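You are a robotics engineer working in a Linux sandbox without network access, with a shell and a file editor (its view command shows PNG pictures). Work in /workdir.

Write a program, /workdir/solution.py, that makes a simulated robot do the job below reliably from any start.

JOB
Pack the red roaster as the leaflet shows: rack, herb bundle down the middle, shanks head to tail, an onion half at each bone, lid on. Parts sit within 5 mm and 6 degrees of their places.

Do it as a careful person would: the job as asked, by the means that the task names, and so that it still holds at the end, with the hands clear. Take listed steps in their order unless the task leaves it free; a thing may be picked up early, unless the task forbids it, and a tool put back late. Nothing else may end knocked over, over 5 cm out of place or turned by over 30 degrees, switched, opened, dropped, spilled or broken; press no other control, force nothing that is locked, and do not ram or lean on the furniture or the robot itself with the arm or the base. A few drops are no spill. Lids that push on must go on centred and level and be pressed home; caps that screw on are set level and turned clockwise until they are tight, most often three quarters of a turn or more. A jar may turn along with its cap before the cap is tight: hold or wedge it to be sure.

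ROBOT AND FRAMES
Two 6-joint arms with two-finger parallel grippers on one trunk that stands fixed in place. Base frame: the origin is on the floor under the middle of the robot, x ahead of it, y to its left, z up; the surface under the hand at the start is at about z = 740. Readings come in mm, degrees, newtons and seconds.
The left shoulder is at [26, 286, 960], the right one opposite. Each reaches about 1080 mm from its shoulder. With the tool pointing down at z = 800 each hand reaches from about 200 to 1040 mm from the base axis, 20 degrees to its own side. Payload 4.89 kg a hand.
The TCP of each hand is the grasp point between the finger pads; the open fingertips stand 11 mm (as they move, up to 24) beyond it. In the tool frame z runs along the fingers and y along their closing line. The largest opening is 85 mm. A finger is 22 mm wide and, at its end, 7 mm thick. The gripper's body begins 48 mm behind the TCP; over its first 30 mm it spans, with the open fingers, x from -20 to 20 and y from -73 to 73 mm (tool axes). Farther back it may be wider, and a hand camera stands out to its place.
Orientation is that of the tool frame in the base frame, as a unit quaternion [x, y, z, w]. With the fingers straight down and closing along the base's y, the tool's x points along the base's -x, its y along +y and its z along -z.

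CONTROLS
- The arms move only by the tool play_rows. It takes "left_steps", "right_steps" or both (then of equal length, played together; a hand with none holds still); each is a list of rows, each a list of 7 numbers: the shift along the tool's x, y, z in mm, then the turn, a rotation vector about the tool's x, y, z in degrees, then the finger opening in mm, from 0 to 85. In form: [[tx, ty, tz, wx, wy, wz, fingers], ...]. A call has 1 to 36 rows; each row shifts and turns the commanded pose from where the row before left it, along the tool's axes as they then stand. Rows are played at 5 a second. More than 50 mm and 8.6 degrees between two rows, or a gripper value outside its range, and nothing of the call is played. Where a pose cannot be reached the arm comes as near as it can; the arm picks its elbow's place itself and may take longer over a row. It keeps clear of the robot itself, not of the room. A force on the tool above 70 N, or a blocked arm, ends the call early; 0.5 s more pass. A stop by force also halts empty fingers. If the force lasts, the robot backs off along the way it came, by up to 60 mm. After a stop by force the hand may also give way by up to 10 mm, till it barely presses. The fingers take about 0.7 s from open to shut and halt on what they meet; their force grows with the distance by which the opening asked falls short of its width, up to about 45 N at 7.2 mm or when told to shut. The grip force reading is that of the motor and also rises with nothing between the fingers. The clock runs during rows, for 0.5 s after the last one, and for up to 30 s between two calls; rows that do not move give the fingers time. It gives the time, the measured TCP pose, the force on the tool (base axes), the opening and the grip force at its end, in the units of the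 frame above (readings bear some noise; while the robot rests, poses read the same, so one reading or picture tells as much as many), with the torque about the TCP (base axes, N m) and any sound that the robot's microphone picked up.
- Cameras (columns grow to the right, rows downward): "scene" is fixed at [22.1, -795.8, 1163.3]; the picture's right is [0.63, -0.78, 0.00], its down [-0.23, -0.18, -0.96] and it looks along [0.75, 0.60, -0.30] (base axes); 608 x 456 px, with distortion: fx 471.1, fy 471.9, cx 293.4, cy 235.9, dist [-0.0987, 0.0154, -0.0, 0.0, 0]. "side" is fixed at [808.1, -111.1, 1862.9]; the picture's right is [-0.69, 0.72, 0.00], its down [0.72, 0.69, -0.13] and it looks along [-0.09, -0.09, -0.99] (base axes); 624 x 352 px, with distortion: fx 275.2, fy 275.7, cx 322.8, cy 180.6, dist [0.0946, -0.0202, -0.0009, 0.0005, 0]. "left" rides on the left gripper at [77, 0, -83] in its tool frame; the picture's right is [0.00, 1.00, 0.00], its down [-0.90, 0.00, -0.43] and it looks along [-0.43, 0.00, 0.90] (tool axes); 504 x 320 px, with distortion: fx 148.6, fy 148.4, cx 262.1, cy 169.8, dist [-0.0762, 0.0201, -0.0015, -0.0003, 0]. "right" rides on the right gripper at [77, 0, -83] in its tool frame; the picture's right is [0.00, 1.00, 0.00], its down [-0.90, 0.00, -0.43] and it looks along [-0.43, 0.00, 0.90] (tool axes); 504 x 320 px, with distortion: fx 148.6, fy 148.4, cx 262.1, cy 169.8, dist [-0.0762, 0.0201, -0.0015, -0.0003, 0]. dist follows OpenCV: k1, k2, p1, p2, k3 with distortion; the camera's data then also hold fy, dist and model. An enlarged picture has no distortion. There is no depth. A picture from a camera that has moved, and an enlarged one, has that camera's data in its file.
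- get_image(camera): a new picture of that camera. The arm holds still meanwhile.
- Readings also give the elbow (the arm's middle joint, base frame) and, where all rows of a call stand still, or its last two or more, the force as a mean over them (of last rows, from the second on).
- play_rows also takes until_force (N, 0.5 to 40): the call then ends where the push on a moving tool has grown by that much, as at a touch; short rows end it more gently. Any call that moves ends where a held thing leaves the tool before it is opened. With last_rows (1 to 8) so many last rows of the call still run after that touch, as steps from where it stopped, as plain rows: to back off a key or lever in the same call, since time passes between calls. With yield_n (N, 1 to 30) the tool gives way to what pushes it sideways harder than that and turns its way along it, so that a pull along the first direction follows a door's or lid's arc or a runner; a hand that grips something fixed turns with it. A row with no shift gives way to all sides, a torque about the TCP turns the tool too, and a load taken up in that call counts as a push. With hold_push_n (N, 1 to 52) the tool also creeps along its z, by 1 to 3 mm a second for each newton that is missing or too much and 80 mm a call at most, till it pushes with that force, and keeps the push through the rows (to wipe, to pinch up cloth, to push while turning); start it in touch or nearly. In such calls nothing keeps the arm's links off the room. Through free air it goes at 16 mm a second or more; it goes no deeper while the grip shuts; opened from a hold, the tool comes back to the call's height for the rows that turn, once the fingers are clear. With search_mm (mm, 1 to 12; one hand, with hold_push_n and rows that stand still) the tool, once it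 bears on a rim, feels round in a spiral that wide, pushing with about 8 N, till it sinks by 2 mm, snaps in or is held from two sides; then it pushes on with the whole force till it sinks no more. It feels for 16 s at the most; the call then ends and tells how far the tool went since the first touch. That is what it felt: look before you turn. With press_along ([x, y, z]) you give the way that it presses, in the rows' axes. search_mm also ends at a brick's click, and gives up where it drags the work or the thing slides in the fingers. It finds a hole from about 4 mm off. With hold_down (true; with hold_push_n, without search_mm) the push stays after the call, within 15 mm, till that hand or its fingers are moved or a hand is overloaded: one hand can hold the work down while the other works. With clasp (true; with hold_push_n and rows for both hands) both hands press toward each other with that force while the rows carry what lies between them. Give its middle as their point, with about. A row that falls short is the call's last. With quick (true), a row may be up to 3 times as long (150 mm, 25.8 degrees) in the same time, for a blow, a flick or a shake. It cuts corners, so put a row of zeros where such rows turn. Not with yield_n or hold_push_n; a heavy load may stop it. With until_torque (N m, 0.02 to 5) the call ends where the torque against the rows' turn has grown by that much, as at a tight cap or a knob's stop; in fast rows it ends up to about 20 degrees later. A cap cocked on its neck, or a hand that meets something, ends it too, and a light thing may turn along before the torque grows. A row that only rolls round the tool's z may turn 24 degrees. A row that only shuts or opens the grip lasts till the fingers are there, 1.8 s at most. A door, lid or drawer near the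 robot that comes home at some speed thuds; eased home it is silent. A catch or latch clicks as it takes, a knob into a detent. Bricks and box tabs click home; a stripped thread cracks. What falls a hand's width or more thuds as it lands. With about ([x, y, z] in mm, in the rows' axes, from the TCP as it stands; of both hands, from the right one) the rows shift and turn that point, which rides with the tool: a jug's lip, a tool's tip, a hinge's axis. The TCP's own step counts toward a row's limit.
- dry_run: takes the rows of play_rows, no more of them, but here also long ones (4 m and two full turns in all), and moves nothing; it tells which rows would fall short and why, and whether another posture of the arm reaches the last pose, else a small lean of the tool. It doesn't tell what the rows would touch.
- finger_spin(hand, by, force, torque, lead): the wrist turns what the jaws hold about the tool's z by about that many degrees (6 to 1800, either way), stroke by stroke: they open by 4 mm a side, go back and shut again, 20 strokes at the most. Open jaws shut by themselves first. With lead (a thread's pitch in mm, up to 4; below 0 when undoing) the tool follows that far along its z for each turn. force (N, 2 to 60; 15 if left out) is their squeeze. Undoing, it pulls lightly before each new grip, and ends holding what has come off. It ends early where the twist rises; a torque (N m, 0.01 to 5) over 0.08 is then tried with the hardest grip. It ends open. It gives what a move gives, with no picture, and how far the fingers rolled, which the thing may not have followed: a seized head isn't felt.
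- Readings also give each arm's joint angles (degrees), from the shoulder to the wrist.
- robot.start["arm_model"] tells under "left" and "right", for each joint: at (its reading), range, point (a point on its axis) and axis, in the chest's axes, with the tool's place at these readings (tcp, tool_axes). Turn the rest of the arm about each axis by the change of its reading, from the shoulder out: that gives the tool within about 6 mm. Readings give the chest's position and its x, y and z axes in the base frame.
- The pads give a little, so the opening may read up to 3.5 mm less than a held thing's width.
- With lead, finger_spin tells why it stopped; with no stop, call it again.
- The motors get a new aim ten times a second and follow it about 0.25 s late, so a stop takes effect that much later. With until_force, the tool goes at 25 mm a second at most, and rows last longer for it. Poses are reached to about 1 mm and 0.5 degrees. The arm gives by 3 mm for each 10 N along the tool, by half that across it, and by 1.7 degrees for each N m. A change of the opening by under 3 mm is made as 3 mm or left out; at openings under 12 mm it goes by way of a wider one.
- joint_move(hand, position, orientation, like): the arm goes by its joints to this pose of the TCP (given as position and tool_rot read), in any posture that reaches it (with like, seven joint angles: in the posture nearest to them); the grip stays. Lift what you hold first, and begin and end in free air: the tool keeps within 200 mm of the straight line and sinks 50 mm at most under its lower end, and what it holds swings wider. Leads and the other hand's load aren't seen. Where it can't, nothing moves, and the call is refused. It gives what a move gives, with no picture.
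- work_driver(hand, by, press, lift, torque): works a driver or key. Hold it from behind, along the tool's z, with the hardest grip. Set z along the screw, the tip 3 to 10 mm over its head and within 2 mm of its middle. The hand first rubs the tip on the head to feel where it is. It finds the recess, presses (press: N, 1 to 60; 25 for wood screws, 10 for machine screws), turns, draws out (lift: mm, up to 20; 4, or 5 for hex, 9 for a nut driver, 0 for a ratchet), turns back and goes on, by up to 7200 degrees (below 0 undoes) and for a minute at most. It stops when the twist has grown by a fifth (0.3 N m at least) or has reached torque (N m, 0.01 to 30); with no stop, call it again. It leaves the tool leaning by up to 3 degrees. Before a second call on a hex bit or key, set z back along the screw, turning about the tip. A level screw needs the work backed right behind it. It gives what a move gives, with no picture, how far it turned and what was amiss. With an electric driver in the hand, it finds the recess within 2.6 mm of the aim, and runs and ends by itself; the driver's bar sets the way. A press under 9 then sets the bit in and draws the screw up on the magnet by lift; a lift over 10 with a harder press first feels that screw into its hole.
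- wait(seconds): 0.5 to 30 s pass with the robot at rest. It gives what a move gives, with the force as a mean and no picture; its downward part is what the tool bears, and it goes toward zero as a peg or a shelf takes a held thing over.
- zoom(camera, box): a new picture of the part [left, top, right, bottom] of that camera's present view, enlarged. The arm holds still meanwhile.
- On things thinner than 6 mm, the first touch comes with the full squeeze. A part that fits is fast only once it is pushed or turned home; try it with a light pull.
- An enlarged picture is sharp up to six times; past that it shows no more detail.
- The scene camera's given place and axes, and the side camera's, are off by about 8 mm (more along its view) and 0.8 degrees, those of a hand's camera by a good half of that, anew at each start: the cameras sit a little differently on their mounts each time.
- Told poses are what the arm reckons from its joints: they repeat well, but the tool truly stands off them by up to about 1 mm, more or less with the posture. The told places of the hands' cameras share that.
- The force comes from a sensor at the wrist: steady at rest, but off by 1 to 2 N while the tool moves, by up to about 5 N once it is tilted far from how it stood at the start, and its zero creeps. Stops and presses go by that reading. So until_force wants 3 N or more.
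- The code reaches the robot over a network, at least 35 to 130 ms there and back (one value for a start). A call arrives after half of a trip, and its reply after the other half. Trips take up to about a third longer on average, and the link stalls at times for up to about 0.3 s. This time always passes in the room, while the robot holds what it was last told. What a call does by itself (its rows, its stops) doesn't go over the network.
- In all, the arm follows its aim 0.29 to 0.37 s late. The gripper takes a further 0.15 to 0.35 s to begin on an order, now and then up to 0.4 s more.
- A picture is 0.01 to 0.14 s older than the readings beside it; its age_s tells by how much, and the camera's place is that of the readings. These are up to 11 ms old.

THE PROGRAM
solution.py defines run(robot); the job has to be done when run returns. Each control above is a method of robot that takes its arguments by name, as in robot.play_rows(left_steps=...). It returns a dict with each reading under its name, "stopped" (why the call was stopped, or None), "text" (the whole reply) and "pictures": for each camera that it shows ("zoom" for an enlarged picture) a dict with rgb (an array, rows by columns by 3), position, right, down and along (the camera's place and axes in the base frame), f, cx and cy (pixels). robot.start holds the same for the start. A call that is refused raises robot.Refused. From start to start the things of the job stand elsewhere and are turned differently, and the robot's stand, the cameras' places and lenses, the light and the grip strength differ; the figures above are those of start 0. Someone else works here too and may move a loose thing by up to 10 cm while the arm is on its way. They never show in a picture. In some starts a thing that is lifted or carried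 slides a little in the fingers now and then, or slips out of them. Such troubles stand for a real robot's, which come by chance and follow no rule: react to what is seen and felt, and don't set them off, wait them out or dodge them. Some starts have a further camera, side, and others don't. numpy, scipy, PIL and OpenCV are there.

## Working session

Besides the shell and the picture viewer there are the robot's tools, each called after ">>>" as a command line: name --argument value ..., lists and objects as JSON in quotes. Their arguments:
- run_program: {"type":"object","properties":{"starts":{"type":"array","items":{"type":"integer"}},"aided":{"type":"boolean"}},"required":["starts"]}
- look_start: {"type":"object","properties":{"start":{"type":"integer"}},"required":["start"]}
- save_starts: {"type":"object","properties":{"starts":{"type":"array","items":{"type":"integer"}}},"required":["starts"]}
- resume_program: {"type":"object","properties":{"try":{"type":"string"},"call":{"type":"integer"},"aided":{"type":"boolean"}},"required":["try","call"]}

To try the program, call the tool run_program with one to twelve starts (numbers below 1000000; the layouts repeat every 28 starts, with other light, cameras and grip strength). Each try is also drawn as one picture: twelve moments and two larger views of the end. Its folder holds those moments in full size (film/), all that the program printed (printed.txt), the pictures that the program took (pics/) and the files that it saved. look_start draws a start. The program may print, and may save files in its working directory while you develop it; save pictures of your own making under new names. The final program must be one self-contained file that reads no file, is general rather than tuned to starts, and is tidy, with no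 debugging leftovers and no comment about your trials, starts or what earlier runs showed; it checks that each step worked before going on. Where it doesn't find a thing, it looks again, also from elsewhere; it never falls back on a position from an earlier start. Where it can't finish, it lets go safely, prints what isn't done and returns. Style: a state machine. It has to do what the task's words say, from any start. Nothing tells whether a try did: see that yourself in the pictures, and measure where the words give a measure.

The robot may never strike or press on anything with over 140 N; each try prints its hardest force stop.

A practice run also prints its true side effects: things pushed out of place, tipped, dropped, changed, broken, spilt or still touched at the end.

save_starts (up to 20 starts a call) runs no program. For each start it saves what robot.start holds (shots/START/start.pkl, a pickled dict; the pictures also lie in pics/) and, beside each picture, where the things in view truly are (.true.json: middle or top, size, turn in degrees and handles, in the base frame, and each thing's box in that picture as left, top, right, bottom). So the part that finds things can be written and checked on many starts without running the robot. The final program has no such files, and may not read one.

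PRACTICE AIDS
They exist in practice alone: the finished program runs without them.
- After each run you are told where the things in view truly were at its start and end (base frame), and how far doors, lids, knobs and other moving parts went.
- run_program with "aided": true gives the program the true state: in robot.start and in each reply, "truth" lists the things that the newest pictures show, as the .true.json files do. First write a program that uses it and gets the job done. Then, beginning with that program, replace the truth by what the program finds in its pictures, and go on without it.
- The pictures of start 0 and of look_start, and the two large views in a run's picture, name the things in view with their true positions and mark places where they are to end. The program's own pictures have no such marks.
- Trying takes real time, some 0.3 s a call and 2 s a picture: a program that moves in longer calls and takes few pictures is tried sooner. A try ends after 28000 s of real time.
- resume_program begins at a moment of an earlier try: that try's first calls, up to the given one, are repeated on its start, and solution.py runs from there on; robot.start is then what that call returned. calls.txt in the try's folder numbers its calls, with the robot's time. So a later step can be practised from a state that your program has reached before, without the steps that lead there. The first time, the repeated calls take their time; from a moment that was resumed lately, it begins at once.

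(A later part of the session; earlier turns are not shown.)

View /workdir/pics/m.png

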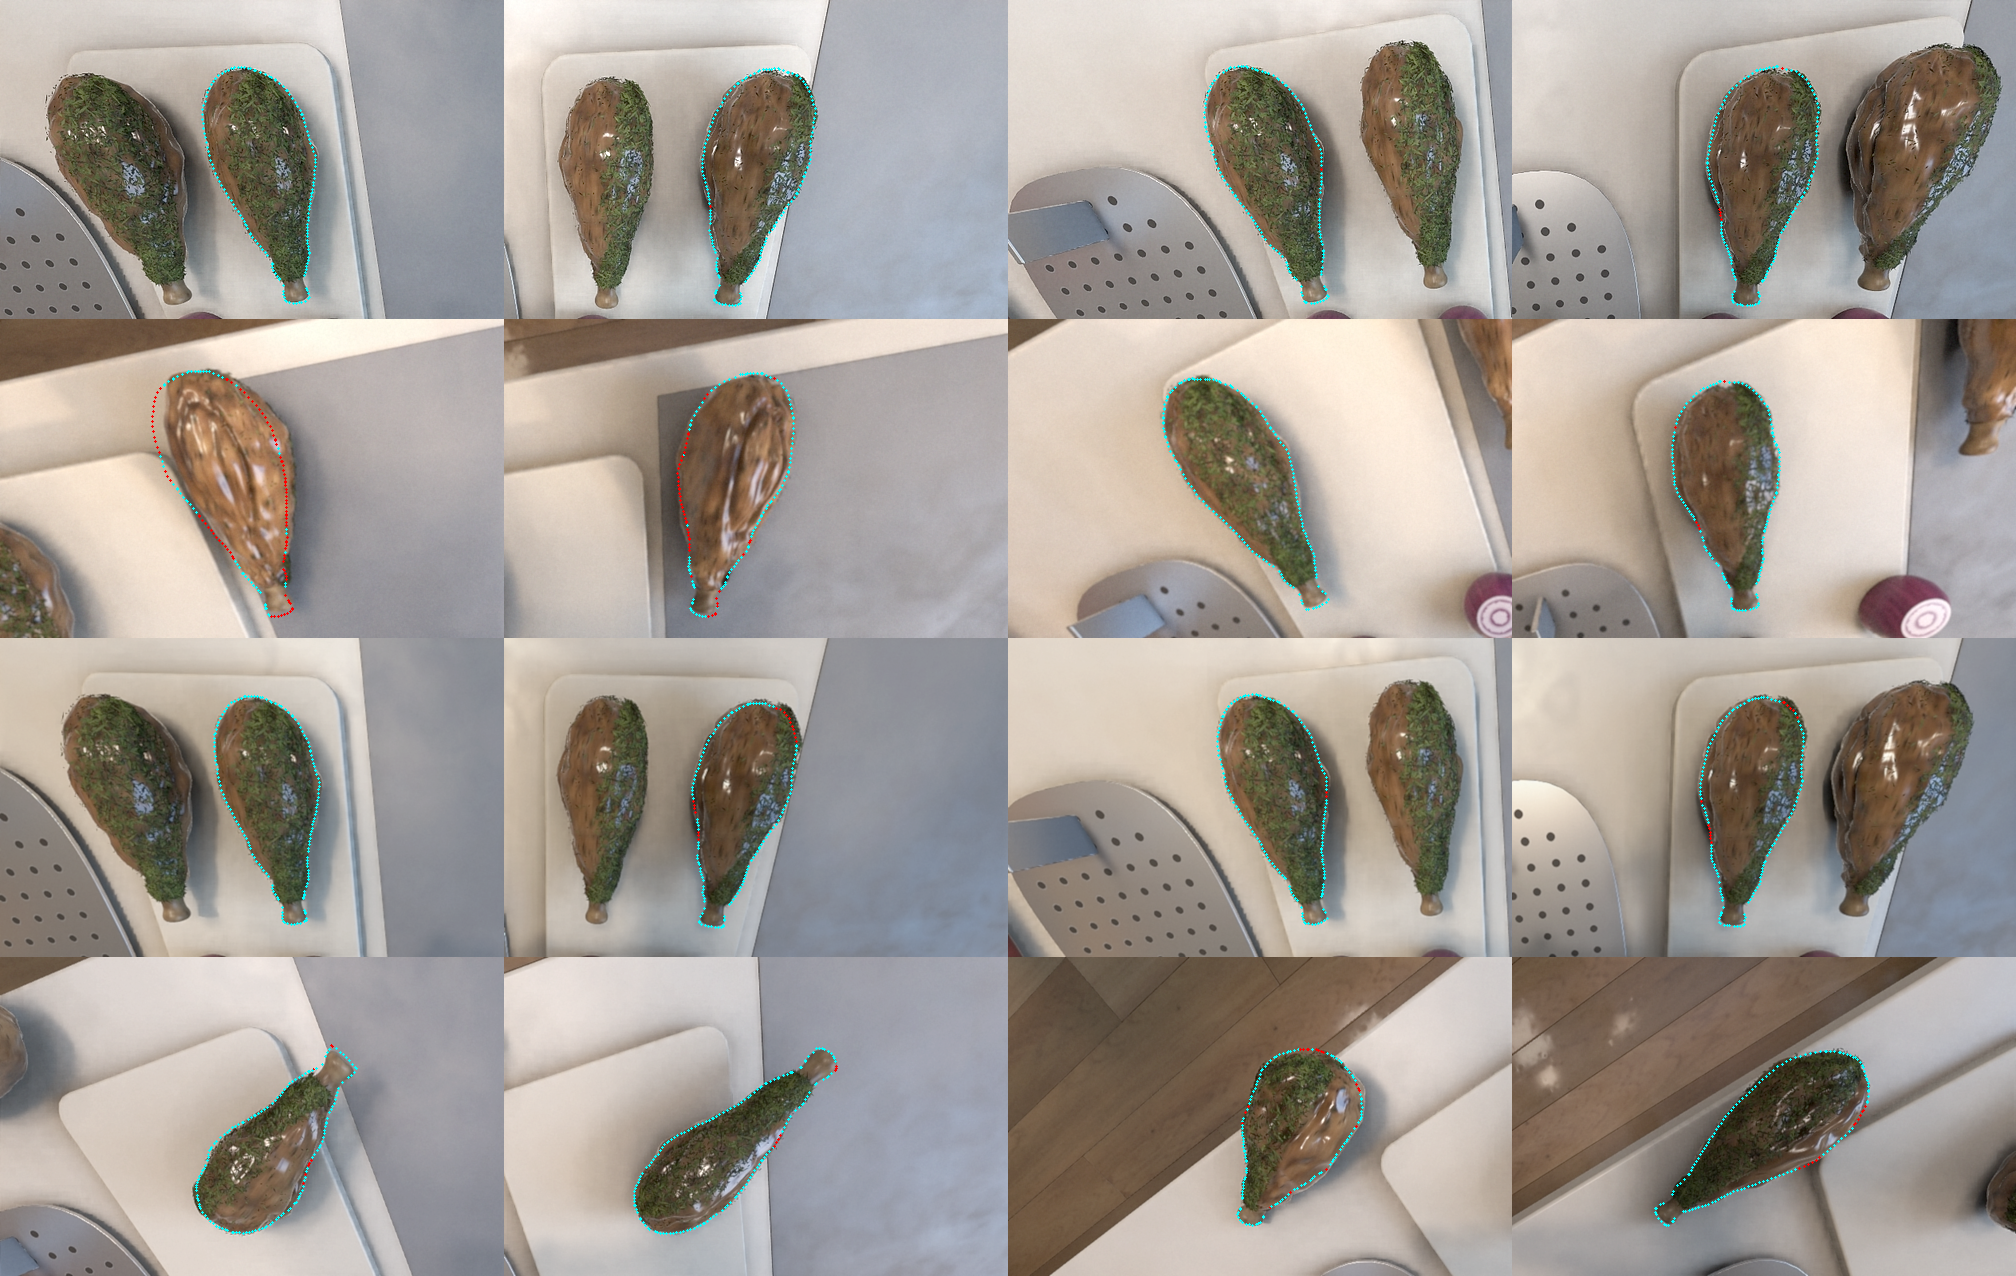

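```bash
cd /workdir && cat dev/x8.py | head -70; grep -v '^$' runs/012_start0/printed.txt | cut -c1-220 | head -60; sed -n '/def grip/,/^def [a-fh-z]/p' dev/lib0.py | head -30
```

```text
def tipz(w): return 11+np.sqrt(57.5**2-(w/2-5.5)**2)-44
def squeeze(b,h,g,want):
    while g>10:
        g-=3;b.grip[h]=g
        r=b.play(h,[[0,0,0,0,0,0,float(g)]]*3)
        if r[h+'_finger_force']>1.5: print('   g',g,'w',r[h+'_width'],'f',r[h+'_finger_force'])
        if r[h+'_finger_force']>want: break
    return g
def get(robot,name,near):
    g=robot.get_image(camera='side')
    t=min([t for t in g['truth'] if name in t['name']],key=lambda t:np.linalg.norm(np.array(t['centre'][:2])-near[:2]))
    print('   TRUE',t['centre'],t['yaw'],t['tilt'],t['foot_top_z']);return np.array(t['centre']),t['yaw']
def run(robot):
    b=Bot(robot);h='left'
    c,yaw=get(robot,'shank',np.array([724,101]))
    b.move(h,c+[0,0,120],DOWN,66)
    for gx,g0 in((-35,62),(0,56),(10,53),(20,47),(30,44)):
        R=Rz(yaw)@DOWN;p=c+Rz(yaw)@[gx,0,tipz(g0-10)-10]
        print('=== shank',gx)
        b.move(h,p+[0,0,50],R,64);b.move(h,p,R);squeeze(b,h,g0,8)
        b.move(h,p+[0,0,60],R);b.move(h,p+[-60,0,60],R);b.move(h,p+[0,0,60],R);get(robot,'shank',c)
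        b.move(h,p+[0,0,8],R);b.move(h,p,R,step=4);b.fingers(h,b.grip[h]+10,4);b.move(h,p+[0,0,60],R)
        c,yaw=get(robot,'shank',c)
    c,yaw=get(robot,'onion',np.array([839,13]))
    R=Ry(-8)@DOWN
    b.move(h,c+[0,0,120],R,58)
    for up in(4,10,14,18,22):
        print('=== onion',up)
        p=np.array([c[0],c[1],752+up])-R[:,2]*tipz(44)
        b.move(h,p+[0,0,50],R,58);b.move(h,p,R);squeeze(b,h,51,8)
        b.move(h,p+[0,0,60],R);b.move(h,p+[-60,0,60],R);b.move(h,p+[0,0,60],R);get(robot,'onion',c)
        b.move(h,p+[0,0,8],R);b.move(h,p,R,step=4);b.fingers(h,b.grip[h]+10,4);b.move(h,p+[0,0,60],R)
        c,yaw=get(robot,'onion',c)
   TRUE [724.0, 101.0, 778.0] -1.0 0 [752.0, 804.0]
move left [724. 101. 898.] err [-0.1 -0.6  0. ] [ 0.    0.11 -0.11] F [0.7, 0.2, -1.0] T [-0.04, 0.1, 0.01] w 66.4 0.1 t 2.0
=== shank -35
move left [689.  101.6 838.7] err [0.3 0.4 0.3] [0.  0.  0.2] F [0.9, -0.7, 0.3] T [0.09, 0.12, 0.02] w 63.3 0.2 t 3.1
move left [689.  101.6 788.7] err [ 0.6 -0.3 -0.2] [ 0.    0.11 -0.15] F [-0.4, -0.9, -0.5] T [0.12, -0.08, 0.01] w 63.3 0.1 t 4.2
   g 50 w 52.1 f 8.3
move left [689.  101.6 848.7] err [-0.9 -0.4 -0.4] [-0.   -0.46 -0.03] F [-0.1, -0.4, -2.7] T [0.05, 0.02, 0.0] w 52.1 8.4 t 11.2
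move left [629.  101.6 848.7] err [0.4 0.7 0.4] [ 0.    0.23 -0.03] F [0.2, -0.2, -2.6] T [0.05, 0.05, 0.01] w 52.1 7.6 t 12.4
move left [689.  101.6 848.7] err [-0.2 -0.1  0.2] [ 0.    0.34 -0.03] F [0.2, 0.0, -1.8] T [-0.03, 0.05, 0.0] w 52.1 8.5 t 13.5
   TRUE [724.0, 101.0, 838.0] -1.0 0 [811.0, 864.0]
move left [689.  101.6 796.7] err [ 0.6 -0.  -0.6] [-0.12 -0.46 -0.03] F [-0.3, -0.5, -1.7] T [0.06, -0.02, 0.01] w 52.1 8.2 t 14.7
move left [689.  101.6 788.7] err [ 0.2 -0.2  0.4] [ 0.34 -0.23 -0.03] F [0.0, 0.4, -1.4] T [-0.05, 0.04, 0.02] w 52.1 8.3 t 15.8
fingers left 60 F [-0.2, 0.7, 0.4] T [-0.1, -0.03, 0.02] w 60.5 0.0 t 17.7
move left [689.  101.6 848.7] err [-0.7 -0.  -0.2] [-0.11  0.12 -0.03] F [0.1, -0.5, -0.6] T [0.06, 0.01, 0.01] w 60.5 0.1 t 18.8
   TRUE [724.0, 101.0, 778.0] -1.0 0 [752.0, 804.0]
=== shank 0
move left [724.  101.  839.8] err [-0.5  0.1  0. ] [ 0.34 -0.23 -0.03] F [0.1, 0.0, -0.6] T [-0.01, 0.01, 0.0] w 64.4 0.1 t 20.4
move left [724.  101.  789.8] err [ 0.7 -0.4  1. ] [-0.11  0.12  0.54] F [-0.5, 0.5, -1.0] T [-0.08, -0.07, 0.01] w 64.4 0.0 t 21.5
   g 44 w 45.6 f 4.8
   g 41 w 44.5 f 17.9
move left [724.  101.  849.8] err [-0.7  0.6 -1.1] [-0.35 -0.23 -0.03] F [-0.4, 0.2, -2.2] T [-0.04, -0.07, 0.01] w 44.5 18.2 t 30.1
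move left [664.  101.  849.8] err [ 0.5  0.6 -0.1] [ 0.12  0.11 -0.03] F [0.7, 0.5, -1.8] T [-0.05, 0.08, 0.02] w 44.5 17.6 t 31.2
move left [724.  101.  849.8] err [-0.2  0.   0.4] [-0.   -0.23 -0.15] F [-0.2, 0.5, -2.7] T [-0.1, -0.05, 0.02] w 44.5 17.8 t 32.3
   TRUE [723.0, 100.0, 837.0] -2.0 0 [811.0, 864.0]
move left [724.  101.  797.8] err [ 0.1 -0.3  0. ] [ 0.11 -0.12 -0.15] F [0.2, 0.2, -1.4] T [-0.04, 0.01, 0.02] w 44.5 17.6 t 33.6
move left [724.  101.  789.8] err [ 0.2 -0.2  1.2] [ 0.11 -0.12 -0.15] F [0.3, -0.3, 1.9] T [0.04, -0.01, 0.03] w 44.5 18.0 t 34.9
fingers left 51 F [0.0, -0.3, -0.7] T [0.04, -0.01, 0.02] w 51.5 0.0 t 36.8
move left [724.  101.  849.8] err [-0.4 -0.6 -0.3] [-0.   -0.11 -0.15] F [-0.1, -0.1, -0.5] T [0.02, -0.01, 0.0] w 51.5 0.1 t 37.9
   TRUE [723.0, 100.0, 778.0] -2.0 0 [752.0, 804.0]
=== shank 10
move left [733.   99.7 840.2] err [0.5 0.9 0.5] [ 0.11 -0.12  0.4 ] F [-0.6, -0.5, -0.3] T [0.05, -0.1, 0.02] w 64.4 0.1 t 39.6
move left [733.   99.7 790.2] err [-0.7  0.   0.2] [ 0.12  0.11 -0.06] F [-0.3, 0.2, 0.1] T [-0.03, -0.06, 0.02] w 64.4 0.1 t 40.7
STOP stopped in row 3 (left hand): the held thing left the tool; the commanded pose is now the measured one
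   g 41 w 42.3 f 6.9
   g 38 w 40.9 f 14.1
move left [733.   99.7 850.2] err [ 0.3  0.5 -0.1] [ 0.23  0.11 -0.06] F [0.8, -0.1, -2.8] T [0.01, 0.07, 0.0] w 40.9 13.8 t 49.5
move left [673.   99.7 850.2] err [ 0.2 -0.2  0.2] [-0.24 -0.34 -0.06] F [0.1, 0.2, -1.5] T [-0.02, -0.02, 0.01] w 40.9 14.5 t 50.6
move left [733.   99.7 850.2] err [-0.6 -0.3 -0.6] [-0.11  0.35  0.28] F [0.4, -0.6, -2.4] T [0.07, 0.02, 0.01] w 40.9 14.9 t 51.7
   TRUE [724.0, 99.0, 838.0] -2.0 0 [811.0, 864.0]
move left [733.   99.7 798.2] err [0.8 0.1 0.3] [ 0.23 -0.23 -0.18] F [0.6, 0.6, -2.3] T [-0.09, 0.04, 0.02] w 40.9 14.3 t 52.9
move left [733.   99.7 790.2] err [-0.4 -0.1 -0.3] [-0.11  0.35 -0.18] F [-0.3, 0.5, -1.0] T [-0.06, 0.01, 0.02] w 40.9 13.7 t 54.2
fingers left 48 F [0.2, 0.4, -0.6] T [-0.07, 0.01, 0.02] w 48.4 0.0 t 56.1
move left [733.   99.7 850.2] err [-0.7 -0.1 -0. ] [-0.24 -0.34  0.28] F [0.6, -0.3, -0.8] T [0.04, 0.09, 0.0] w 48.4 0.1 t 57.3
   TRUE [724.0, 99.0, 778.0] -2.0 0 [752.0, 804.0]
=== shank 20
move left [744.   98.3 841. ] err [-0.2  0.1 -0.5] [ 0.23 -0.   -0.06] F [0.4, -0.8, -0.7] T [0.1, 0.05, 0.01] w 64.4 0.1 t 58.9
move left [744.   98.3 791. ] err [ 0.3 -0.3  0.5] [ 0.23 -0.   -0.18] F [-0.1, -0.2, 0.4] T [0.03, -0.01, 0.01] w 64.4 0.1 t 60.0
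STOP stopped in row 3 (left hand): the held thing left the tool; the commanded pose is now the measured one
   g 32 w 34.7 f 14.6
move left [744.   98.3 851. ] err [ 0.4 -0.2 -0.2] [ 0.23 -0.   -0.06] F [-0.1, 0.4, -1.7] T [-0.07, -0.08, 0.01] w 34.7 14.1 t 68.9
move left [684.   98.3 851. ] err [ 0.2  0.1 -0.1] [-0.23  0.23 -0.06] F [-0.1, -0.7, -2.5] T [0.1, -0.07, 0.02] w 34.7 14.2 t 70.0
move left [744.   98.3 851. ] err [-0.9  0.7 -0.4] [ 0.23 -0.23 -0.06] F [0.3, 0.4, -2.3] T [-0.08, -0.01, 0.01] w 34.7 13.8 t 71.1
   TRUE [722.0, 99.0, 837.0] -3.0 0 [810.0, 863.0]
move left [744.   98.3 799. ] err [ 0.4 -0.5  0.8] [-0.23  0.   -0.06] F [1.0, 0.3, -0.8] T [-0.07, 0.09, 0.03] w 34.7 14.5 t 72.3
move left [744.   98.3 791. ] err [ 0.4 -0.6  0.9] [-0.11  0.12 -0.06] F [1.1, 0.1, -0.4] T [0.0, 0.14, 0.02] w 34.7 13.9 t 73.6
fingers left 42 F [0.3, 0.3, -0.5] T [-0.05, 0.03, 0.02] w 42.0 0.1 t 75.5
move left [744.   98.3 851. ] err [ 0.  -0.4 -0.1] [ 0.22 -0.35 -0.06] F [0.3, -0.4, -1.8] T [0.06, 0.04, 0.0] w 42.0 0.0 t 76.6
   TRUE [723.0, 98.0, 778.0] -2.0 0 [752.0, 804.0]
=== shank 30
move left [753.   97.  841.3] err [0.1 0.  0.2] [-0.11  0.12 -0.06] F [-0.3, -0.6, -0.7] T [0.08, -0.04, 0.01] w 64.1 0.0 t 78.3
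```

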